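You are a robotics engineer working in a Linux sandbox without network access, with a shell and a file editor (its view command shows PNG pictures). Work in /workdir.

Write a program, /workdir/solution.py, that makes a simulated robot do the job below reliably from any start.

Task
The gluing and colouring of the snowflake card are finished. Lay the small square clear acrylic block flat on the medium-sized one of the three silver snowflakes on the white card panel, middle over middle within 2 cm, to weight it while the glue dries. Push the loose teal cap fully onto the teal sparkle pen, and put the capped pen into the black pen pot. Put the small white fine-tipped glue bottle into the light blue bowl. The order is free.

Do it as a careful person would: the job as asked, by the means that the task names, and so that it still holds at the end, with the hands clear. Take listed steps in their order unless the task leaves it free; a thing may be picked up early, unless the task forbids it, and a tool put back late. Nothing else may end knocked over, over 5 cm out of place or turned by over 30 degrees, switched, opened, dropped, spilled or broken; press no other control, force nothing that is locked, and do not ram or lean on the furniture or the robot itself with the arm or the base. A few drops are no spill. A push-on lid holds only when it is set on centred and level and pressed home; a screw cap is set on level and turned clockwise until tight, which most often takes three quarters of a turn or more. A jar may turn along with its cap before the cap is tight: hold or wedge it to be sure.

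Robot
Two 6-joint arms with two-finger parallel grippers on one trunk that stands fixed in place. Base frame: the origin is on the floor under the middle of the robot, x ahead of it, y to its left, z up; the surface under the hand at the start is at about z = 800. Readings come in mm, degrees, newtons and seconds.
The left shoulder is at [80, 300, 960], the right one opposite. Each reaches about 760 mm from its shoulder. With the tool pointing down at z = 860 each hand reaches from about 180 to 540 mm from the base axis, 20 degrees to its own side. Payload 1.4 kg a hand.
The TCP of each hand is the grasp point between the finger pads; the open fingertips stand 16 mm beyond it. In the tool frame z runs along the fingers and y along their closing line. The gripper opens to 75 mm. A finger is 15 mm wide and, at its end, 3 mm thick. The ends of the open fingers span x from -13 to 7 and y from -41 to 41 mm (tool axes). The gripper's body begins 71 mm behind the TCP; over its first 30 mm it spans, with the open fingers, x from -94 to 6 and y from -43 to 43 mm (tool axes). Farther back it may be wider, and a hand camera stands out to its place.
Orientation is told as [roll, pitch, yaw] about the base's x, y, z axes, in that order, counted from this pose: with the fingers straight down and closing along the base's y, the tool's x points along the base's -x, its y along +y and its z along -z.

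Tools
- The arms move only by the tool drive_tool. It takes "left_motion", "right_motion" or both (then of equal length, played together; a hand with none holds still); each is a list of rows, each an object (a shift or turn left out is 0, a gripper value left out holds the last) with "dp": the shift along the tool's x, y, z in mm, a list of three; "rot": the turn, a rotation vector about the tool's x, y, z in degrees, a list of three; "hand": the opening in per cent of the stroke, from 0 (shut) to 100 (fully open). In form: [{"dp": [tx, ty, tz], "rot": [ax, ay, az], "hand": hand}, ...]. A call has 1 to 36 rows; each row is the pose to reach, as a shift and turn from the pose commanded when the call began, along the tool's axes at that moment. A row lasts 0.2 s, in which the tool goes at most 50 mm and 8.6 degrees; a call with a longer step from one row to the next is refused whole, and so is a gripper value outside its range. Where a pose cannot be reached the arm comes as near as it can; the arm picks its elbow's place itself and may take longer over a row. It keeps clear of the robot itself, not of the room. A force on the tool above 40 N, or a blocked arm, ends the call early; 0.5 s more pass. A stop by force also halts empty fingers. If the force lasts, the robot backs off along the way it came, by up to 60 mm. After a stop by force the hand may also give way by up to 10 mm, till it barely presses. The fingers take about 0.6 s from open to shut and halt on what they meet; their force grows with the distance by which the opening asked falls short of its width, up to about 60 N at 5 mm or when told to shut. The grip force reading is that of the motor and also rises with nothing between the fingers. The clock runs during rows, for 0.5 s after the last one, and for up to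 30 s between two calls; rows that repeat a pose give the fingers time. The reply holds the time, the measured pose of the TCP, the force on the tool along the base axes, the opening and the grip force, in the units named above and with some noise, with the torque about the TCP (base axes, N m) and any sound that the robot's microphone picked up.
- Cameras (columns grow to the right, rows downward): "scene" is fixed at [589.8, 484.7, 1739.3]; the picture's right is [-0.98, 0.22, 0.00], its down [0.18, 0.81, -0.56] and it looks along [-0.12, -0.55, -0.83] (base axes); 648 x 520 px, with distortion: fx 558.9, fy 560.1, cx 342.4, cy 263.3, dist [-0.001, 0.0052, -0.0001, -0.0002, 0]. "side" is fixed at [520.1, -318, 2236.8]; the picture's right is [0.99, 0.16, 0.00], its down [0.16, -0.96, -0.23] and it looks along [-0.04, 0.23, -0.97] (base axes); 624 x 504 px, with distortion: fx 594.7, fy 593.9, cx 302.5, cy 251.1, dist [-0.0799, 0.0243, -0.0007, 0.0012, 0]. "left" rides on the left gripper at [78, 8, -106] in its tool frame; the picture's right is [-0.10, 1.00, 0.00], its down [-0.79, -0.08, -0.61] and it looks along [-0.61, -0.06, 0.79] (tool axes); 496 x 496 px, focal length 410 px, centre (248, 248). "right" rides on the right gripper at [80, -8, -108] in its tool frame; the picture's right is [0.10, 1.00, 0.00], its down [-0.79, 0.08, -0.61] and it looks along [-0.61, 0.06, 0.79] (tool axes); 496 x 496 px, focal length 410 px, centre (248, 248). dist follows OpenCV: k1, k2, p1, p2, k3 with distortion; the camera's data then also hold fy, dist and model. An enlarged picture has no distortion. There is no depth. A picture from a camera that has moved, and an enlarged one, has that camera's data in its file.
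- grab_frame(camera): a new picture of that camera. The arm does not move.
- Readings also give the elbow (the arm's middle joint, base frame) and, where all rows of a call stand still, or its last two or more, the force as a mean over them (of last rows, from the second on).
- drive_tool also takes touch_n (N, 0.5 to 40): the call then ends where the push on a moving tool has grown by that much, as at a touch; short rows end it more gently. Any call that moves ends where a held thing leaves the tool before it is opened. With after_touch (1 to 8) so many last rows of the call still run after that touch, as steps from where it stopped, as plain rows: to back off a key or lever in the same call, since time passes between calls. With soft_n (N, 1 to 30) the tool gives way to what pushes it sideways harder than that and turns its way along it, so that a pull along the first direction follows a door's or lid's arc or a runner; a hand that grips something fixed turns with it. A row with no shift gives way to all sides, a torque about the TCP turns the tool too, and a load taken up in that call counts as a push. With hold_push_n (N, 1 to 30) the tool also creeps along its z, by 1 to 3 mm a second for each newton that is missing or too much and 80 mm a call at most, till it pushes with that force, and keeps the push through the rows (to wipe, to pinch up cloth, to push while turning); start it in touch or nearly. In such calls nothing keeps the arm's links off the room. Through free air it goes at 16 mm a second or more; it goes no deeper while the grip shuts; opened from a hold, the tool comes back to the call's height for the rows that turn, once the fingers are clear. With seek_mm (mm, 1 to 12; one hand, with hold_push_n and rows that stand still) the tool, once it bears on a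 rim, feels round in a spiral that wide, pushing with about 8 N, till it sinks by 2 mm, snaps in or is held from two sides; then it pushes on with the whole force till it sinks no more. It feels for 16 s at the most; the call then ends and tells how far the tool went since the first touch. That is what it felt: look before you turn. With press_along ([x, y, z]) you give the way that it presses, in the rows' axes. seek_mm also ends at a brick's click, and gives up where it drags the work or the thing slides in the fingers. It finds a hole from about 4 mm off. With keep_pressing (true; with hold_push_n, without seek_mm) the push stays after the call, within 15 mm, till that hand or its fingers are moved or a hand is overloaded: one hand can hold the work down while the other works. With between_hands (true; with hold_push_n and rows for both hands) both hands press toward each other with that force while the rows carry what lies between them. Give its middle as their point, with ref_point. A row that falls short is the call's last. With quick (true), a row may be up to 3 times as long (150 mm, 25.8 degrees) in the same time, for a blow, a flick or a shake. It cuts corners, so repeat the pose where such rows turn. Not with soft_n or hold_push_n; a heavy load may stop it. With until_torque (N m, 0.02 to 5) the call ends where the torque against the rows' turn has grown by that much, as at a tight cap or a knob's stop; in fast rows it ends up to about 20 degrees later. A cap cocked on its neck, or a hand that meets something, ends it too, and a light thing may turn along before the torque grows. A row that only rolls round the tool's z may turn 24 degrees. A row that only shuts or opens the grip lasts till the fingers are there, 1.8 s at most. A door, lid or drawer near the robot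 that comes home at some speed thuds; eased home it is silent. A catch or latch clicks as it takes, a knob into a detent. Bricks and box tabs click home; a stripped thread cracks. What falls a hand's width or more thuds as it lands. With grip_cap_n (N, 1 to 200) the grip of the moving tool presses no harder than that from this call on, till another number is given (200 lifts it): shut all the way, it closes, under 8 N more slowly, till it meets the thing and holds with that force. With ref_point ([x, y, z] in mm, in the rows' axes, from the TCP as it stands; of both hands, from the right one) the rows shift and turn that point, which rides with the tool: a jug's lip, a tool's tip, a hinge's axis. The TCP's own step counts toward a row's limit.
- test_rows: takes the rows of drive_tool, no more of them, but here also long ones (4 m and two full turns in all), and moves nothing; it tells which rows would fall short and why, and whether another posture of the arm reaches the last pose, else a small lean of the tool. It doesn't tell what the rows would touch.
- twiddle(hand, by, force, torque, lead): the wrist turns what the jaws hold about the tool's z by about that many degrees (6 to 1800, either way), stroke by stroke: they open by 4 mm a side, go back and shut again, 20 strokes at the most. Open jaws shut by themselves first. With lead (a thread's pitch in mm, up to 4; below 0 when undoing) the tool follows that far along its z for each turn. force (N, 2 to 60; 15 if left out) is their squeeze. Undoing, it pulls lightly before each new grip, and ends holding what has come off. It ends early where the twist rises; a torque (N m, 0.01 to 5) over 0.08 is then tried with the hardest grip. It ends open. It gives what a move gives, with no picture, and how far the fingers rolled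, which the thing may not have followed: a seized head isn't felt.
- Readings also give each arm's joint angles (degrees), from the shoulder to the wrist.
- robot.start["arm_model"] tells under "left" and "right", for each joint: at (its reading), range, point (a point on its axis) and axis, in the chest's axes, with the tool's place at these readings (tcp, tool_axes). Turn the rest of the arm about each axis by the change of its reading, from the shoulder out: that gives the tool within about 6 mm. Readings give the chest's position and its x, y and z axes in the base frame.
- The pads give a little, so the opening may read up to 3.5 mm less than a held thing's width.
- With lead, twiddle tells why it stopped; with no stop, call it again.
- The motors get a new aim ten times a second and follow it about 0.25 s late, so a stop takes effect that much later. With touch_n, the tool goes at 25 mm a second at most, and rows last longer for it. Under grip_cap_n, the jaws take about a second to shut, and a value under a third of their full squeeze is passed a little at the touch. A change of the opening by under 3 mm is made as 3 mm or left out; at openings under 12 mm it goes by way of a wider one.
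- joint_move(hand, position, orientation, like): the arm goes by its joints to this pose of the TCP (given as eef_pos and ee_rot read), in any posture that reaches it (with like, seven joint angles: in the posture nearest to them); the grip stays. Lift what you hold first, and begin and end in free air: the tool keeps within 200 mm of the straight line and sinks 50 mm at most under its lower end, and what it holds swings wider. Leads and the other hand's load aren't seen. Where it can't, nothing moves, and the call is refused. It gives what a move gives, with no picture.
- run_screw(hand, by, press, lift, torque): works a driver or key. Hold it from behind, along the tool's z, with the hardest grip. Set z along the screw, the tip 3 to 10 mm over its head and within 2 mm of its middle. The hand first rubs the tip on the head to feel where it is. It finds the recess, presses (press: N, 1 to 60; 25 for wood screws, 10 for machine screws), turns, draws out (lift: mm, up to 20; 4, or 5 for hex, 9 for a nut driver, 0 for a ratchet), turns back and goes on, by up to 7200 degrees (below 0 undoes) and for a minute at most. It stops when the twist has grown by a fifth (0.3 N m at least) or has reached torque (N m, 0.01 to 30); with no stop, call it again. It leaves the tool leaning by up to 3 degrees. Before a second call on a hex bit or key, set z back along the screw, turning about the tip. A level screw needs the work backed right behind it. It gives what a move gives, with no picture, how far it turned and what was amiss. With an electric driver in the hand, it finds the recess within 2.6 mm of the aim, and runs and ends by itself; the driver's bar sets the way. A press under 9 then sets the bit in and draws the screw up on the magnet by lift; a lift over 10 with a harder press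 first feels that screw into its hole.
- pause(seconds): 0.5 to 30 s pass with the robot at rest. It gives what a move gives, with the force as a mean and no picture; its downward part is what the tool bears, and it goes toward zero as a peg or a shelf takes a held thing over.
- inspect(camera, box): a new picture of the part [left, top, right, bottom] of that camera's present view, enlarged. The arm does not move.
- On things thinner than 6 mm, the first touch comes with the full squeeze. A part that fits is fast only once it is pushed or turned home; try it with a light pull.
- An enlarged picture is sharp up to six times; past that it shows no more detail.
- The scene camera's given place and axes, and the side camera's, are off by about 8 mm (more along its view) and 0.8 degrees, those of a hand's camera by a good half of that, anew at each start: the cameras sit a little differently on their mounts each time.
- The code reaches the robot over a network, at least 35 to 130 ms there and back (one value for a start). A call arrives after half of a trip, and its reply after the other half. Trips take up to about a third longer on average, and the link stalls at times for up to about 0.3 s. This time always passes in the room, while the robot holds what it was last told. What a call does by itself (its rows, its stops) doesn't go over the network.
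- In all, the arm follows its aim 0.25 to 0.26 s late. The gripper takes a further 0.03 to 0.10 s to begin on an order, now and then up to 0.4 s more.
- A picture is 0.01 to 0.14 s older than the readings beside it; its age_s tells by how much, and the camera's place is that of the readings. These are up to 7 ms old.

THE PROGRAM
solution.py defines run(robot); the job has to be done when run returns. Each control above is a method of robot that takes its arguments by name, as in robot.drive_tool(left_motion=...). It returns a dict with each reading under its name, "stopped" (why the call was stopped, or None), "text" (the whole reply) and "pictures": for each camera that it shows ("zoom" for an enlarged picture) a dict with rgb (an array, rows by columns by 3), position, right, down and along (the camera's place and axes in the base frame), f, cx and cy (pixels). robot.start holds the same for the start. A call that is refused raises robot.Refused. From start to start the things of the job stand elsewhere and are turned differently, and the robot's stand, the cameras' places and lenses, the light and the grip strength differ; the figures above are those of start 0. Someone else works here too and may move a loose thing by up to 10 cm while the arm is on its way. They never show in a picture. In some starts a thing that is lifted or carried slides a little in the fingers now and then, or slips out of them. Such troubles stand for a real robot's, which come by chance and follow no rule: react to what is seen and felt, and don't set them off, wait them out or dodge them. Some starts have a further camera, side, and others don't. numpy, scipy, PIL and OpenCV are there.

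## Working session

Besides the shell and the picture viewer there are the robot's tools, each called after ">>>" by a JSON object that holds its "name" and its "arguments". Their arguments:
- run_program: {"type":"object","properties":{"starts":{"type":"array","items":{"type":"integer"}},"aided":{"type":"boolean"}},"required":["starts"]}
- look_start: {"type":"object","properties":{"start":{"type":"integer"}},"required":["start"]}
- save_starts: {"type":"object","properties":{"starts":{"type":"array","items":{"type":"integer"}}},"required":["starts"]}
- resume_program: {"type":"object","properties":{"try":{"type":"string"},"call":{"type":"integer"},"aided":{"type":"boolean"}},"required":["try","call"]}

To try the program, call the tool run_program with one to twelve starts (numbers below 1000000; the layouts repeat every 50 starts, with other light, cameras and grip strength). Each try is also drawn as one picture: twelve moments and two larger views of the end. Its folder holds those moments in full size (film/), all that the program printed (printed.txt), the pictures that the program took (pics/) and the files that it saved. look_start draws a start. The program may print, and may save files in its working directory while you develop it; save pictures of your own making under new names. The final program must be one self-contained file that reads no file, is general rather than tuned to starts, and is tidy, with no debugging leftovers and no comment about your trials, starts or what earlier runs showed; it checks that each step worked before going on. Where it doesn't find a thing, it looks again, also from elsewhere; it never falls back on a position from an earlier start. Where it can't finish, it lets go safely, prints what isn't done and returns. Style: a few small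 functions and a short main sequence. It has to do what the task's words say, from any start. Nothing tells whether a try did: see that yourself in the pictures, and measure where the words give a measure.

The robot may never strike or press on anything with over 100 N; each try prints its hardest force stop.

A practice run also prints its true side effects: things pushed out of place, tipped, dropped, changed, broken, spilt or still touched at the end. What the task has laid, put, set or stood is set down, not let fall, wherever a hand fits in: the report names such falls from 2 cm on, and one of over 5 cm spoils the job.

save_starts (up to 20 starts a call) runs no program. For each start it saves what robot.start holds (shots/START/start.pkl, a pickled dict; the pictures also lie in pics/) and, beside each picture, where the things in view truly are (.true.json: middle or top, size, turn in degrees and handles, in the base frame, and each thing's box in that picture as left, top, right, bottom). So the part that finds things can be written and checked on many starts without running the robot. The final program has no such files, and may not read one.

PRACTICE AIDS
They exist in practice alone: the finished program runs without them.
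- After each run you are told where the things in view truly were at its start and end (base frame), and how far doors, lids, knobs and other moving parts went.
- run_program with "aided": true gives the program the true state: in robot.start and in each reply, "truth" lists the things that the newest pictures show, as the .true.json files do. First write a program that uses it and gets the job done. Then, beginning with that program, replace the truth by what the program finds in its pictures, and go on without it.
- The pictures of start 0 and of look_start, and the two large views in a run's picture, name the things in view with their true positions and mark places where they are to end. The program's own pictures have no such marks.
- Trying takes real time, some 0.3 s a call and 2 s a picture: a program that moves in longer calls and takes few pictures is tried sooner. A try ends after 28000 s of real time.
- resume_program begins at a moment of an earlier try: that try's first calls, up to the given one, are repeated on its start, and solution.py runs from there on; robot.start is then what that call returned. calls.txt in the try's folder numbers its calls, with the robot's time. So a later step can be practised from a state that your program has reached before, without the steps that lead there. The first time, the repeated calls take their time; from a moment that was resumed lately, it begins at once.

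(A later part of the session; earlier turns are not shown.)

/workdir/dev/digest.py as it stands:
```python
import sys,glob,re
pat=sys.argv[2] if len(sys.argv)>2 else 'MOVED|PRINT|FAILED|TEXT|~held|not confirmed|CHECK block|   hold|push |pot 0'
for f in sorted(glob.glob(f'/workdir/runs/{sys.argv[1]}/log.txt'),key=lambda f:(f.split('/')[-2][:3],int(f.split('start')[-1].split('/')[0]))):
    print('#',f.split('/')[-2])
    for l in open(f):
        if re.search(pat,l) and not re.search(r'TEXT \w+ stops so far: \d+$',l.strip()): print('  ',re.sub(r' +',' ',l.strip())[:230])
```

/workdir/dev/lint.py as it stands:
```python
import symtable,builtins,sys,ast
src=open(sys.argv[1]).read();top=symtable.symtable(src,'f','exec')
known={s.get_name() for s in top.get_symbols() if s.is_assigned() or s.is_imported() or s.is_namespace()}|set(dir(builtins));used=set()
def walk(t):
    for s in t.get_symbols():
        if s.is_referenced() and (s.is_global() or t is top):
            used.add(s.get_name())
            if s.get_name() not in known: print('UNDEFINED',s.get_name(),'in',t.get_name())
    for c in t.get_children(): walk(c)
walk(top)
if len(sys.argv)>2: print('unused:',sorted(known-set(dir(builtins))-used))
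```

>>> {"name": "run_program", "arguments": {"starts": [174,211,181,182,183,184,185,186,187,188,189,224], "aided": true}}

```text
start 174: the program ran to its end; ended at 418 s after 294 calls; force stops 0; side effects: none; picture: runs/070_start174/film.png
truly, at the start (base frame, mm): small acrylic block middle [506.0, -18.0, 805.0], turned -15.0 degrees; medium silver snowflake middle [727.0, 3.0, 804.0], turned -88.0 degrees; teal sparkle pen middle [495.0, 99.0, 806.0], turned -90.0 degrees; pen pot middle [434.0, 319.0, 849.0], turned 38.0 degrees; fine-tip glue bottle middle [575.0, -120.0, 812.0], turned -90.0 degrees; blue sorting bowl middle [435.0, -293.0, 821.0], turned -178.0 degrees; pen middle [408.0, 330.0, 875.0], turned -26.0 degrees; marker pen middle [420.0, 310.0, 871.0], turned 145.0 degrees; pencil middle [429.0, 351.0, 889.0], turned -81.0 degrees; pencil middle [439.0, 288.0, 889.0], turned 100.0 degrees; pen middle [457.0, 336.0, 875.0], turned -140.0 degrees; pen middle [461.0, 310.0, 875.0], turned 158.0 degrees; silver sparkle pen middle [664.0, -368.0, 806.0], turned 95.0 degrees; glue nozzle middle [615.0, -120.0, 812.0], turned -90.0 degrees; silver pen cap middle [669.0, -424.0, 806.0], turned 95.0 degrees; teal pen cap middle [560.0, 130.0, 820.0], turned -90.0 degrees
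truly, at the end (base frame, mm): small acrylic block middle [723.0, 2.0, 809.0], turned -24.0 degrees; medium silver snowflake middle [727.0, 3.0, 804.0], turned -88.0 degrees; teal sparkle pen middle [439.0, 320.0, 873.0], turned 13.0 degrees; pen pot middle [434.0, 319.0, 849.0], turned 38.0 degrees; fine-tip glue bottle middle [435.0, -294.0, 827.0], turned -60.0 degrees; blue sorting bowl middle [435.0, -293.0, 821.0], turned -178.0 degrees; teal pen cap middle [439.0, 320.0, 929.0], turned -39.0 degrees; pencil middle [429.0, 351.0, 889.0], turned -81.0 degrees; pen middle [408.0, 330.0, 875.0], turned -26.0 degrees; pencil middle [439.0, 288.0, 889.0], turned 100.0 degrees; marker pen middle [420.0, 310.0, 871.0], turned 145.0 degrees; pen middle [457.0, 336.0, 875.0], turned -140.0 degrees; pen middle [461.0, 310.0, 875.0], turned 158.0 degrees; glue nozzle middle [469.0, -275.0, 839.0], turned -60.0 degrees

start 211: the program ran to its end; ended at 555 s after 399 calls; force stops 0; side effects: none; picture: runs/070_start211/film.png
truly, at the start (base frame, mm): small acrylic block middle [492.0, 82.0, 805.0], turned -117.0 degrees; medium silver snowflake middle [727.0, 103.0, 804.0], turned -88.0 degrees; teal sparkle pen middle [495.0, 199.0, 806.0], turned -90.0 degrees; pen pot middle [424.0, 323.0, 849.0], turned -99.0 degrees; fine-tip glue bottle middle [575.0, -20.0, 812.0], turned -90.0 degrees; blue sorting bowl middle [455.0, -242.0, 821.0], turned 102.0 degrees; pencil middle [449.0, 303.0, 889.0], turned 142.0 degrees; pen middle [451.0, 332.0, 875.0], turned -163.0 degrees; pen middle [419.0, 295.0, 875.0], turned 83.0 degrees; marker pen middle [429.0, 339.0, 871.0], turned 7.0 degrees; pen middle [398.0, 312.0, 875.0], turned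 21.0 degrees; pencil middle [399.0, 343.0, 889.0], turned -37.0 degrees; teal pen cap middle [560.0, 230.0, 820.0], turned -90.0 degrees; large acrylic block middle [655.0, 375.0, 806.0], turned -82.0 degrees; white background card middle [670.0, 500.0, 800.0], turned -94.0 degrees; silver sparkle pen middle [664.0, -268.0, 806.0], turned 95.0 degrees
truly, at the end (base frame, mm): small acrylic block middle [719.0, 103.0, 809.0], turned -105.0 degrees; medium silver snowflake middle [727.0, 103.0, 804.0], turned -88.0 degrees; teal sparkle pen middle [429.0, 314.0, 873.0], turned -22.0 degrees; pen pot middle [424.0, 323.0, 849.0], turned -99.0 degrees; fine-tip glue bottle middle [454.0, -242.0, 827.0], turned -41.0 degrees; blue sorting bowl middle [455.0, -242.0, 821.0], turned 101.0 degrees; teal pen cap middle [429.0, 314.0, 929.0], turned -131.0 degrees; pencil middle [399.0, 343.0, 889.0], turned -37.0 degrees; pen middle [398.0, 312.0, 875.0], turned 21.0 degrees; pen middle [419.0, 295.0, 875.0], turned 83.0 degrees; pencil middle [449.0, 303.0, 889.0], turned 142.0 degrees; marker pen middle [429.0, 339.0, 871.0], turned 7.0 degrees; pen middle [451.0, 332.0, 875.0], turned -163.0 degrees; glue nozzle middle [479.0, -213.0, 838.0], turned -41.0 degrees

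start 181: the program ran to its end; ended at 441 s after 306 calls; force stops 0; side effects: none; picture: runs/070_start181/film.png
truly, at the start (base frame, mm): small acrylic block middle [400.0, 87.0, 805.0], turned -86.0 degrees; medium silver snowflake middle [677.0, 103.0, 804.0], turned -88.0 degrees; teal sparkle pen middle [445.0, 199.0, 806.0], turned -90.0 degrees; pen pot middle [443.0, 497.0, 849.0], turned -86.0 degrees; fine-tip glue bottle middle [525.0, -20.0, 812.0], turned -90.0 degrees; blue sorting bowl middle [468.0, -171.0, 821.0], turned -76.0 degrees; teal pen cap middle [510.0, 230.0, 820.0], turned -90.0 degrees; pen middle [444.0, 469.0, 875.0], turned 96.0 degrees; pen middle [420.0, 480.0, 875.0], turned 34.0 degrees; pencil middle [472.0, 483.0, 889.0], turned 155.0 degrees; pencil middle [414.0, 510.0, 889.0], turned -24.0 degrees; marker pen middle [444.0, 514.0, 871.0], turned 21.0 degrees; pen middle [467.0, 512.0, 875.0], turned -150.0 degrees; silver sparkle pen middle [614.0, -268.0, 806.0], turned 95.0 degrees; large acrylic block middle [605.0, 375.0, 806.0], turned -82.0 degrees; silver pen cap middle [619.0, -324.0, 806.0], turned 95.0 degrees
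truly, at the end (base frame, mm): small acrylic block middle [679.0, 102.0, 809.0], turned -108.0 degrees; medium silver snowflake middle [677.0, 103.0, 804.0], turned -88.0 degrees; teal sparkle pen middle [448.0, 488.0, 873.0], turned 29.0 degrees; pen pot middle [443.0, 497.0, 849.0], turned -86.0 degrees; fine-tip glue bottle middle [467.0, -172.0, 827.0], turned -91.0 degrees; blue sorting bowl middle [468.0, -171.0, 821.0], turned -76.0 degrees; teal pen cap middle [448.0, 488.0, 929.0], turned 44.0 degrees; pen middle [420.0, 480.0, 875.0], turned 34.0 degrees; pencil middle [414.0, 510.0, 889.0], turned -24.0 degrees; pen middle [444.0, 469.0, 875.0], turned 96.0 degrees; pencil middle [472.0, 483.0, 889.0], turned 155.0 degrees; marker pen middle [444.0, 514.0, 871.0], turned 21.0 degrees; pen middle [467.0, 512.0, 875.0], turned -150.0 degrees; glue nozzle middle [505.0, -172.0, 839.0], turned -91.0 degrees; large acrylic block middle [605.0, 375.0, 806.0], turned -82.0 degrees; medium snowflake die middle [595.0, -425.0, 800.0], turned -90.0 degrees

start 182: the program ran to its end; ended at 417 s after 288 calls; force stops 0; side effects: none; picture: runs/070_start182/film.png
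truly, at the start (base frame, mm): small acrylic block middle [468.0, -52.0, 805.0], turned 95.0 degrees; medium silver snowflake middle [727.0, 3.0, 804.0], turned -88.0 degrees; teal sparkle pen middle [495.0, 99.0, 806.0], turned -90.0 degrees; pen pot middle [508.0, 311.0, 849.0], turned -89.0 degrees; fine-tip glue bottle middle [575.0, -120.0, 812.0], turned -90.0 degrees; blue sorting bowl middle [473.0, -324.0, 821.0], turned 3.0 degrees; pencil middle [480.0, 326.0, 889.0], turned -27.0 degrees; pen middle [484.0, 295.0, 875.0], turned 31.0 degrees; pen middle [508.0, 283.0, 875.0], turned 93.0 degrees; marker pen middle [510.0, 328.0, 871.0], turned 18.0 degrees; pen middle [532.0, 325.0, 875.0], turned -153.0 degrees; pencil middle [536.0, 296.0, 889.0], turned 152.0 degrees; silver sparkle pen middle [664.0, -368.0, 806.0], turned 95.0 degrees; glue nozzle middle [615.0, -120.0, 812.0], turned -90.0 degrees; silver pen cap middle [669.0, -424.0, 806.0], turned 95.0 degrees; teal pen cap middle [560.0, 130.0, 820.0], turned -90.0 degrees
truly, at the end (base frame, mm): small acrylic block middle [721.0, 4.0, 809.0], turned 66.0 degrees; medium silver snowflake middle [727.0, 3.0, 804.0], turned -88.0 degrees; teal sparkle pen middle [511.0, 304.0, 873.0], turned -1.0 degrees; pen pot middle [508.0, 311.0, 849.0], turned -89.0 degrees; fine-tip glue bottle middle [472.0, -325.0, 827.0], turned -90.0 degrees; blue sorting bowl middle [473.0, -324.0, 821.0], turned 3.0 degrees; pencil middle [480.0, 326.0, 889.0], turned -27.0 degrees; teal pen cap middle [511.0, 304.0, 929.0], turned -50.0 degrees; pen middle [484.0, 295.0, 875.0], turned 31.0 degrees; pen middle [508.0, 283.0, 875.0], turned 93.0 degrees; marker pen middle [510.0, 328.0, 871.0], turned 18.0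 degrees; pencil middle [536.0, 296.0, 889.0], turned 152.0 degrees; pen middle [532.0, 325.0, 875.0], turned -153.0 degrees; glue nozzle middle [510.0, -325.0, 839.0], turned -90.0 degrees

start 183: the program ran to its end; ended at 496 s after 330 calls; force stops 0; side effects: none; picture: runs/070_start183/film.png
truly, at the start (base frame, mm): small acrylic block middle [584.0, -53.0, 805.0], turned -15.0 degrees; medium silver snowflake middle [727.0, 3.0, 804.0], turned -88.0 degrees; teal sparkle pen middle [495.0, 99.0, 806.0], turned -90.0 degrees; pen pot middle [520.0, 251.0, 849.0], turned 130.0 degrees; fine-tip glue bottle middle [575.0, -120.0, 812.0], turned -90.0 degrees; blue sorting bowl middle [541.0, -339.0, 821.0], turned 139.0 degrees; pencil middle [489.0, 245.0, 889.0], turned 11.0 degrees; pen middle [502.0, 273.0, 875.0], turned -48.0 degrees; pen middle [510.0, 225.0, 875.0], turned 66.0 degrees; pen middle [528.0, 278.0, 875.0], turned -110.0 degrees; marker pen middle [529.0, 237.0, 871.0], turned -123.0 degrees; pencil middle [551.0, 257.0, 889.0], turned -168.0 degrees; silver sparkle pen middle [664.0, -368.0, 806.0], turned 95.0 degrees; glue nozzle middle [615.0, -120.0, 812.0], turned -90.0 degrees; teal pen cap middle [560.0, 130.0, 820.0], turned -90.0 degrees; silver pen cap middle [669.0, -424.0, 806.0], turned 95.0 degrees
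truly, at the end (base frame, mm): small acrylic block middle [724.0, 4.0, 809.0], turned -24.0 degrees; medium silver snowflake middle [727.0, 3.0, 804.0], turned -88.0 degrees; teal sparkle pen middle [522.0, 258.0, 873.0], turned -48.0 degrees; pen pot middle [520.0, 251.0, 849.0], turned 130.0 degrees; fine-tip glue bottle middle [544.0, -338.0, 828.0], turned -91.0 degrees; blue sorting bowl middle [541.0, -339.0, 821.0], turned 139.0 degrees; teal pen cap middle [522.0, 258.0, 929.0], turned 178.0 degrees; pencil middle [489.0, 245.0, 889.0], turned 11.0 degrees; pen middle [502.0, 273.0, 875.0], turned -48.0 degrees; pen middle [528.0, 278.0, 875.0], turned -110.0 degrees; pen middle [510.0, 225.0, 875.0], turned 66.0 degrees; pencil middle [551.0, 257.0, 889.0], turned -167.0 degrees; marker pen middle [529.0, 237.0, 871.0], turned -123.0 degrees; glue nozzle middle [582.0, -339.0, 840.0], turned -91.0 degrees

start 184: the program ran to its end; ended at 492 s after 321 calls; force stops 0; side effects: none; picture: runs/070_start184/film.png
truly, at the start (base frame, mm): small acrylic block middle [469.0, -6.0, 805.0], turned -131.0 degrees; medium silver snowflake middle [627.0, 53.0, 804.0], turned -88.0 degrees; teal sparkle pen middle [395.0, 149.0, 806.0], turned -90.0 degrees; pen pot middle [393.0, 289.0, 849.0], turned 154.0 degrees; fine-tip glue bottle middle [475.0, -70.0, 812.0], turned -90.0 degrees; blue sorting bowl middle [441.0, -226.0, 821.0], turned -95.0 degrees; pencil middle [419.0, 307.0, 889.0], turned -144.0 degrees; large acrylic block middle [555.0, 325.0, 806.0], turned -82.0 degrees; marker pen middle [407.0, 280.0, 871.0], turned -99.0 degrees; pen middle [390.0, 318.0, 875.0], turned -86.0 degrees; pen middle [394.0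, 261.0, 875.0], turned 90.0 degrees; pen middle [368.0, 302.0, 875.0], turned -24.0 degrees; pencil middle [367.0, 271.0, 889.0], turned 35.0 degrees; teal pen cap middle [460.0, 180.0, 820.0], turned -90.0 degrees; cream note card middle [655.0, 325.0, 800.0], turned -87.0 degrees; white background card middle [570.0, 450.0, 800.0], turned -94.0 degrees
truly, at the end (base frame, mm): small acrylic block middle [629.0, 52.0, 809.0], turned -114.0 degrees; medium silver snowflake middle [627.0, 53.0, 804.0], turned -88.0 degrees; teal sparkle pen middle [396.0, 291.0, 873.0], turned -40.0 degrees; pen pot middle [393.0, 289.0, 849.0], turned 154.0 degrees; fine-tip glue bottle middle [440.0, -225.0, 827.0], turned -93.0 degrees; blue sorting bowl middle [441.0, -226.0, 821.0], turned -95.0 degrees; teal pen cap middle [396.0, 291.0, 929.0], turned -166.0 degrees; pencil middle [367.0, 271.0, 889.0], turned 35.0 degrees; pen middle [368.0, 302.0, 875.0], turned -24.0 degrees; pen middle [390.0, 318.0, 875.0], turned -86.0 degrees; pencil middle [419.0, 307.0, 889.0], turned -144.0 degrees; pen middle [394.0, 261.0, 875.0], turned 90.0 degrees; marker pen middle [407.0, 280.0, 871.0], turned -100.0 degrees; glue nozzle middle [478.0, -225.0, 839.0], turned -93.0 degrees; large acrylic block middle [555.0, 325.0, 806.0], turned -82.0 degrees; silver sparkle pen middle [564.0, -318.0, 806.0], turned 95.0 degrees

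start 185: the program ran to its end; ended at 430 s after 298 calls; force stops 0; side effects: none; picture: runs/070_start185/film.png
truly, at the start (base frame, mm): small acrylic block middle [475.0, 0.0, 805.0], turned 60.0 degrees; medium silver snowflake middle [727.0, 53.0, 804.0], turned -88.0 degrees; teal sparkle pen middle [495.0, 149.0, 806.0], turned -90.0 degrees; pen pot middle [493.0, 300.0, 849.0], turned -169.0 degrees; fine-tip glue bottle middle [575.0, -70.0, 812.0], turned -90.0 degrees; blue sorting bowl middle [516.0, -286.0, 821.0], turned -44.0 degrees; pen middle [465.0, 296.0, 875.0], turned 13.0 degrees; pen middle [473.0, 321.0, 875.0], turned -49.0 degrees; pencil middle [483.0, 270.0, 889.0], turned 72.0 degrees; pencil middle [503.0, 330.0, 889.0], turned -107.0 degrees; marker pen middle [510.0, 301.0, 871.0], turned -63.0 degrees; pen middle [511.0, 278.0, 875.0], turned 127.0 degrees; silver sparkle pen middle [664.0, -318.0, 806.0], turned 95.0 degrees; teal pen cap middle [560.0, 180.0, 820.0], turned -90.0 degrees; silver pen cap middle [669.0, -374.0, 806.0], turned 95.0 degrees; gold sparkle pen middle [701.0, -322.0, 806.0], turned 98.0 degrees
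truly, at the end (base frame, mm): small acrylic block middle [729.0, 51.0, 809.0], turned 69.0 degrees; medium silver snowflake middle [727.0, 53.0, 804.0], turned -88.0 degrees; teal sparkle pen middle [491.0, 295.0, 873.0], turned 8.0 degrees; pen pot middle [493.0, 300.0, 849.0], turned -169.0 degrees; fine-tip glue bottle middle [518.0, -287.0, 828.0], turned -90.0 degrees; blue sorting bowl middle [516.0, -286.0, 821.0], turned -44.0 degrees; teal pen cap middle [491.0, 295.0, 929.0], turned -122.0 degrees; pen middle [465.0, 296.0, 875.0], turned 13.0 degrees; pen middle [473.0, 321.0, 875.0], turned -49.0 degrees; pencil middle [483.0, 270.0, 889.0], turned 72.0 degrees; pencil middle [503.0, 330.0, 889.0], turned -107.0 degrees; pen middle [511.0, 278.0, 875.0], turned 127.0 degrees; marker pen middle [510.0, 301.0, 871.0], turned -62.0 degrees; glue nozzle middle [556.0, -287.0, 840.0], turned -90.0 degrees

start 186: the program ran to its end; ended at 497 s after 350 calls; force stops 0; side effects: none; picture: runs/070_start186/film.png
truly, at the start (base frame, mm): small acrylic block middle [511.0, -67.0, 805.0], turned -3.0 degrees; medium silver snowflake middle [727.0, 3.0, 804.0], turned -88.0 degrees; teal sparkle pen middle [495.0, 99.0, 806.0], turned -90.0 degrees; pen pot middle [459.0, 303.0, 849.0], turned 176.0 degrees; fine-tip glue bottle middle [575.0, -120.0, 812.0], turned -90.0 degrees; blue sorting bowl middle [413.0, -255.0, 821.0], turned 165.0 degrees; pen middle [431.0, 306.0, 875.0], turned -2.0 degrees; pencil middle [441.0, 276.0, 889.0], turned 57.0 degrees; pen middle [445.0, 328.0, 875.0], turned -64.0 degrees; pen middle [471.0, 277.0, 875.0], turned 112.0 degrees; marker pen middle [475.0, 300.0, 871.0], turned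 -77.0 degrees; pencil middle [476.0, 330.0, 889.0], turned -122.0 degrees; silver sparkle pen middle [664.0, -368.0, 806.0], turned 95.0 degrees; glue nozzle middle [615.0, -120.0, 812.0], turned -90.0 degrees; teal pen cap middle [560.0, 130.0, 820.0], turned -90.0 degrees; silver pen cap middle [669.0, -424.0, 806.0], turned 95.0 degrees
truly, at the end (base frame, mm): small acrylic block middle [717.0, 6.0, 809.0], turned -24.0 degrees; medium silver snowflake middle [727.0, 3.0, 804.0], turned -88.0 degrees; teal sparkle pen middle [456.0, 306.0, 873.0], turned -76.0 degrees; pen pot middle [459.0, 303.0, 849.0], turned 176.0 degrees; fine-tip glue bottle middle [413.0, -256.0, 827.0], turned -42.0 degrees; blue sorting bowl middle [413.0, -255.0, 821.0], turned 165.0 degrees; teal pen cap middle [456.0, 306.0, 929.0], turned -116.0 degrees; pen middle [431.0, 306.0, 875.0], turned -2.0 degrees; pencil middle [441.0, 276.0, 889.0], turned 57.0 degrees; pen middle [445.0, 328.0, 875.0], turned -64.0 degrees; pencil middle [476.0, 330.0, 889.0], turned -122.0 degrees; pen middle [471.0, 277.0, 875.0], turned 112.0 degrees; marker pen middle [475.0, 300.0, 871.0], turned -77.0 degrees; glue nozzle middle [438.0, -228.0, 839.0], turned -42.0 degrees

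start 187: the program ran to its end; ended at 418 s after 293 calls; force stops 0; side effects: none; picture: runs/070_start187/film.png
truly, at the start (base frame, mm): small acrylic block middle [465.0, -12.0, 805.0], turned 15.0 degrees; medium silver snowflake middle [727.0, 3.0, 804.0], turned -88.0 degrees; teal sparkle pen middle [495.0, 99.0, 806.0], turned -90.0 degrees; pen pot middle [430.0, 299.0, 849.0], turned -129.0 degrees; fine-tip glue bottle middle [575.0, -120.0, 812.0], turned -90.0 degrees; blue sorting bowl middle [459.0, -268.0, 821.0], turned 54.0 degrees; pen middle [401.0, 302.0, 875.0], turned -9.0 degrees; pen middle [412.0, 278.0, 875.0], turned 53.0 degrees; pencil middle [418.0, 329.0, 889.0], turned -67.0 degrees; marker pen middle [442.0, 311.0, 871.0], turned -22.0 degrees; pencil middle [442.0, 269.0, 889.0], turned 112.0 degrees; pen middle [458.0, 294.0, 875.0], turned 167.0 degrees; silver sparkle pen middle [664.0, -368.0, 806.0], turned 95.0 degrees; glue nozzle middle [615.0, -120.0, 812.0], turned -90.0 degrees; silver pen cap middle [669.0, -424.0, 806.0], turned 95.0 degrees; teal pen cap middle [560.0, 130.0, 820.0], turned -90.0 degrees
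truly, at the end (base frame, mm): small acrylic block middle [723.0, 2.0, 809.0], turned 25.0 degrees; medium silver snowflake middle [727.0, 3.0, 804.0], turned -88.0 degrees; teal sparkle pen middle [433.0, 297.0, 873.0], turned 21.0 degrees; pen pot middle [430.0, 299.0, 849.0], turned -129.0 degrees; fine-tip glue bottle middle [464.0, -269.0, 828.0], turned -88.0 degrees; blue sorting bowl middle [459.0, -268.0, 821.0], turned 54.0 degrees; teal pen cap middle [433.0, 297.0, 929.0], turned -59.0 degrees; pencil middle [418.0, 329.0, 889.0], turned -67.0 degrees; pen middle [401.0, 302.0, 875.0], turned -9.0 degrees; pen middle [412.0, 278.0, 875.0], turned 53.0 degrees; pencil middle [442.0, 269.0, 889.0], turned 112.0 degrees; marker pen middle [442.0, 311.0, 871.0], turned -22.0 degrees; pen middle [458.0, 294.0, 875.0], turned 167.0 degrees; glue nozzle middle [502.0, -268.0, 841.0], turned -88.0 degrees

start 188: the program ran to its end; ended at 419 s after 303 calls; force stops 0; side effects: none; picture: runs/070_start188/film.png
truly, at the start (base frame, mm): small acrylic block middle [475.0, 40.0, 805.0], turned -114.0 degrees; medium silver snowflake middle [727.0, 103.0, 804.0], turned -88.0 degrees; teal sparkle pen middle [495.0, 199.0, 806.0], turned -90.0 degrees; pen pot middle [513.0, 330.0, 849.0], turned -7.0 degrees; fine-tip glue bottle middle [575.0, -20.0, 812.0], turned -90.0 degrees; blue sorting bowl middle [494.0, -270.0, 821.0], turned -168.0 degrees; pencil middle [494.0, 304.0, 889.0], turned 55.0 degrees; marker pen middle [497.0, 334.0, 871.0], turned 100.0 degrees; pen middle [503.0, 356.0, 875.0], turned -71.0 degrees; pen middle [525.0, 304.0, 875.0], turned 113.0 degrees; pencil middle [532.0, 356.0, 889.0], turned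 -126.0 degrees; pen middle [541.0, 326.0, 875.0], turned 175.0 degrees; teal pen cap middle [560.0, 230.0, 820.0], turned -90.0 degrees; silver sparkle pen middle [664.0, -268.0, 806.0], turned 95.0 degrees; silver pen cap middle [669.0, -324.0, 806.0], turned 95.0 degrees; medium snowflake die middle [645.0, -425.0, 800.0], turned -90.0 degrees
truly, at the end (base frame, mm): small acrylic block middle [727.0, 103.0, 809.0], turned -107.0 degrees; medium silver snowflake middle [727.0, 103.0, 804.0], turned -88.0 degrees; teal sparkle pen middle [519.0, 328.0, 873.0], turned -10.0 degrees; pen pot middle [513.0, 330.0, 849.0], turned -7.0 degrees; fine-tip glue bottle middle [500.0, -271.0, 828.0], turned -90.0 degrees; blue sorting bowl middle [494.0, -270.0, 821.0], turned -168.0 degrees; teal pen cap middle [519.0, 328.0, 929.0], turned -141.0 degrees; pencil middle [494.0, 304.0, 889.0], turned 55.0 degrees; pen middle [503.0, 356.0, 875.0], turned -71.0 degrees; marker pen middle [497.0, 334.0, 871.0], turned 100.0 degrees; pencil middle [532.0, 356.0, 889.0], turned -126.0 degrees; pen middle [525.0, 304.0, 875.0], turned 113.0 degrees; pen middle [541.0, 326.0, 875.0], turned 175.0 degrees; glue nozzle middle [538.0, -271.0, 842.0], turned -90.0 degrees

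start 189: the program ran to its end; ended at 445 s after 293 calls; force stops 0; side effects: none; picture: runs/070_start189/film.png
truly, at the start (base frame, mm): small acrylic block middle [440.0, 69.0, 805.0], turned -3.0 degrees; medium silver snowflake middle [627.0, 53.0, 804.0], turned -88.0 degrees; teal sparkle pen middle [395.0, 149.0, 806.0], turned -90.0 degrees; pen pot middle [437.0, 305.0, 849.0], turned 138.0 degrees; fine-tip glue bottle middle [475.0, -70.0, 812.0], turned -90.0 degrees; blue sorting bowl middle [324.0, -199.0, 821.0], turned -143.0 degrees; pencil middle [467.0, 315.0, 889.0], turned -160.0 degrees; marker pen middle [448.0, 292.0, 871.0], turned -115.0 degrees; pen middle [442.0, 333.0, 875.0], turned -102.0 degrees; pen middle [430.0, 278.0, 875.0], turned 74.0 degrees; pen middle [417.0, 324.0, 875.0], turned -40.0 degrees; large acrylic block middle [555.0, 325.0, 806.0], turned -82.0 degrees; pencil middle [407.0, 295.0, 889.0], turned 19.0 degrees; teal pen cap middle [460.0, 180.0, 820.0], turned -90.0 degrees; cream note card middle [655.0, 325.0, 800.0], turned -87.0 degrees; white background card middle [570.0, 450.0, 800.0], turned -94.0 degrees
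truly, at the end (base frame, mm): small acrylic block middle [629.0, 53.0, 809.0], turned -24.0 degrees; medium silver snowflake middle [627.0, 53.0, 804.0], turned -88.0 degrees; teal sparkle pen middle [437.0, 304.0, 873.0], turned -36.0 degrees; pen pot middle [437.0, 305.0, 849.0], turned 138.0 degrees; fine-tip glue bottle middle [325.0, -199.0, 827.0], turned -10.0 degrees; blue sorting bowl middle [324.0, -199.0, 821.0], turned -143.0 degrees; teal pen cap middle [437.0, 304.0, 929.0], turned -156.0 degrees; pencil middle [407.0, 295.0, 889.0], turned 19.0 degrees; pen middle [417.0, 324.0, 875.0], turned -40.0 degrees; pen middle [442.0, 333.0, 874.0], turned -102.0 degrees; pen middle [430.0, 278.0, 875.0], turned 74.0 degrees; pencil middle [467.0, 315.0, 889.0], turned -160.0 degrees; marker pen middle [448.0, 292.0, 871.0], turned -115.0 degrees; glue nozzle middle [331.0, -162.0, 839.0], turned -10.0 degrees; large acrylic block middle [555.0, 325.0, 806.0], turned -82.0 degrees; silver sparkle pen middle [564.0, -318.0, 806.0], turned 95.0 degrees

start 224: the program ran to its end; ended at 434 s after 293 calls; force stops 0; side effects: none; picture: runs/070_start224/film.png
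truly, at the start (base frame, mm): small acrylic block middle [506.0, -18.0, 805.0], turned -15.0 degrees; medium silver snowflake middle [727.0, 3.0, 804.0], turned -88.0 degrees; teal sparkle pen middle [495.0, 99.0, 806.0], turned -90.0 degrees; pen pot middle [434.0, 319.0, 849.0], turned 38.0 degrees; fine-tip glue bottle middle [575.0, -120.0, 812.0], turned -90.0 degrees; blue sorting bowl middle [435.0, -293.0, 821.0], turned -178.0 degrees; pen middle [408.0, 330.0, 875.0], turned -26.0 degrees; marker pen middle [420.0, 310.0, 871.0], turned 145.0 degrees; pencil middle [429.0, 351.0, 889.0], turned -81.0 degrees; pencil middle [439.0, 288.0, 889.0], turned 100.0 degrees; pen middle [457.0, 336.0, 875.0], turned -140.0 degrees; pen middle [461.0, 310.0, 875.0], turned 158.0 degrees; silver sparkle pen middle [664.0, -368.0, 806.0], turned 95.0 degrees; glue nozzle middle [615.0, -120.0, 812.0], turned -90.0 degrees; silver pen cap middle [669.0, -424.0, 806.0], turned 95.0 degrees; teal pen cap middle [560.0, 130.0, 820.0], turned -90.0 degrees
truly, at the end (base frame, mm): small acrylic block middle [720.0, 3.0, 809.0], turned -24.0 degrees; medium silver snowflake middle [727.0, 3.0, 804.0], turned -88.0 degrees; teal sparkle pen middle [438.0, 322.0, 873.0], turned 11.0 degrees; pen pot middle [434.0, 319.0, 849.0], turned 38.0 degrees; fine-tip glue bottle middle [439.0, -292.0, 828.0], turned -61.0 degrees; blue sorting bowl middle [435.0, -293.0, 821.0], turned -178.0 degrees; teal pen cap middle [438.0, 322.0, 929.0], turned -35.0 degrees; pencil middle [429.0, 351.0, 889.0], turned -81.0 degrees; pen middle [408.0, 330.0, 875.0], turned -26.0 degrees; pencil middle [439.0, 288.0, 889.0], turned 100.0 degrees; marker pen middle [420.0, 310.0, 871.0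], turned 145.0 degrees; pen middle [457.0, 336.0, 875.0], turned -140.0 degrees; pen middle [461.0, 310.0, 875.0], turned 158.0 degrees; glue nozzle middle [472.0, -274.0, 840.0], turned -61.0 degrees
```

```bash
cd /workdir; python3 dev/digest.py '070*' 'MOVED|PRINT|CRASH|TEXT|CHECK block|CHECK low' | grep -v "joint 4 at its end" | cut -c1-170
```

```text
# 070_start174
   CHECK low 6.6 true (7.0, 6)
   CHECK block 0.51 seen [-3.4 -0.5 5. ] true [-4. -1. 5.]
   418s PRINT Done.
# 070_start181
   CHECK low 8.2 true (7.0, 0)
   CHECK block 0.57 seen [ 3.1 -0.8 5. ] true [ 2. -1. 5.]
   441s PRINT Done.
# 070_start182
   CHECK low 8.5 true (9.0, 6)
   CHECK block 0.53 seen [-7.3 1.2 5. ] true [-6. 1. 5.]
   417s PRINT Done.
# 070_start183
   245s PRINT Setback: the pen had to be moved first.
   CHECK low 7.0 true (7.0, 8)
   CHECK block 0.44 seen [-2.7 1.4 5. ] true [-3. 1. 5.]
   496s PRINT Done.
# 070_start184
   254s PRINT Setback: the pen had to be moved first.
   CHECK low 8.8 true (9.0, 1)
   CHECK block 0.52 seen [ 2. -0.4 5. ] true [ 2. -1. 5.]
   492s PRINT Done.
# 070_start185
   CHECK low 4.7 true (4.0, 8)
   CHECK block 0.37 seen [ 2.2 -1.9 5. ] true [ 2. -2. 5.]
   429s PRINT Done.
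# 070_start186
   334s PRINT Setback: the cap does not snap on.
   CHECK low 3.7 true (3.0, 5)
   CHECK block 0.56 seen [-10.5 3.8 5. ] true [-10. 3. 5.]
   497s PRINT Done.
# 070_start187
   CHECK low 7.5 true (7.0, 6)
   CHECK block 0.46 seen [-3.9 -0.4 5. ] true [-4. -1. 5.]
   418s PRINT Done.
# 070_start188
   CHECK low 7.3 true (7.0, 4)
   CHECK block 0.53 seen [0. 0.7 5. ] true [0. 0. 5.]
   418s PRINT Done.
# 070_start189
   CHECK low 8.8 true (7.0, 0)
   CHECK block 0.39 seen [2.5 0.4 5. ] true [2. 0. 5.]
   444s PRINT Done.
# 070_start211
   283s PRINT Setback: the pen had to be moved first.
   CHECK low 22.4 true (22.0, 12)
   CHECK block 0.41 seen [-8.7 -1. 5. ] true [-8. 0. 5.]
   555s PRINT Done.
# 070_start224
   CHECK low 8.9 true (7.0, 8)
   CHECK block 0.53 seen [-6.2 1. 5. ] true [-7. 0. 5.]
   434s PRINT Done.
```

```bash
cd /workdir; ls; cat dev/build.sh; wc -l src/*.py; ls runs | tail -20
```

```text
__pycache__
dev
pics
runs
shots
solution.py
src
start0
v
#!/bin/bash
# build.sh [extra]: concatenates the parts (plus a dev main) into solution.py
cd /workdir; cat src/[0-9]*.py > dev/sol.py; cp dev/sol.py solution.py
[ -n "$1" ] && cat dev/devlog.py dev/$1 >> solution.py
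python3 -m py_compile solution.py
python3 dev/lint.py solution.py
   27 src/00_head.py
  110 src/10_geometry.py
  159 src/20_pictures.py
  226 src/25_things.py
  283 src/30_arm.py
   75 src/40_calib.py
  156 src/50_bench.py
  295 src/60_handling.py
  302 src/70_pen.py
   43 src/80_main.py
 1676 total
068_start175
068_start178
069_start111
069_start129
069_start133
069_start136
069_start173
069_start175
070_start174
070_start181
070_start182
070_start183
070_start184
070_start185
070_start186
070_start187
070_start188
070_start189
070_start211
070_start224
```

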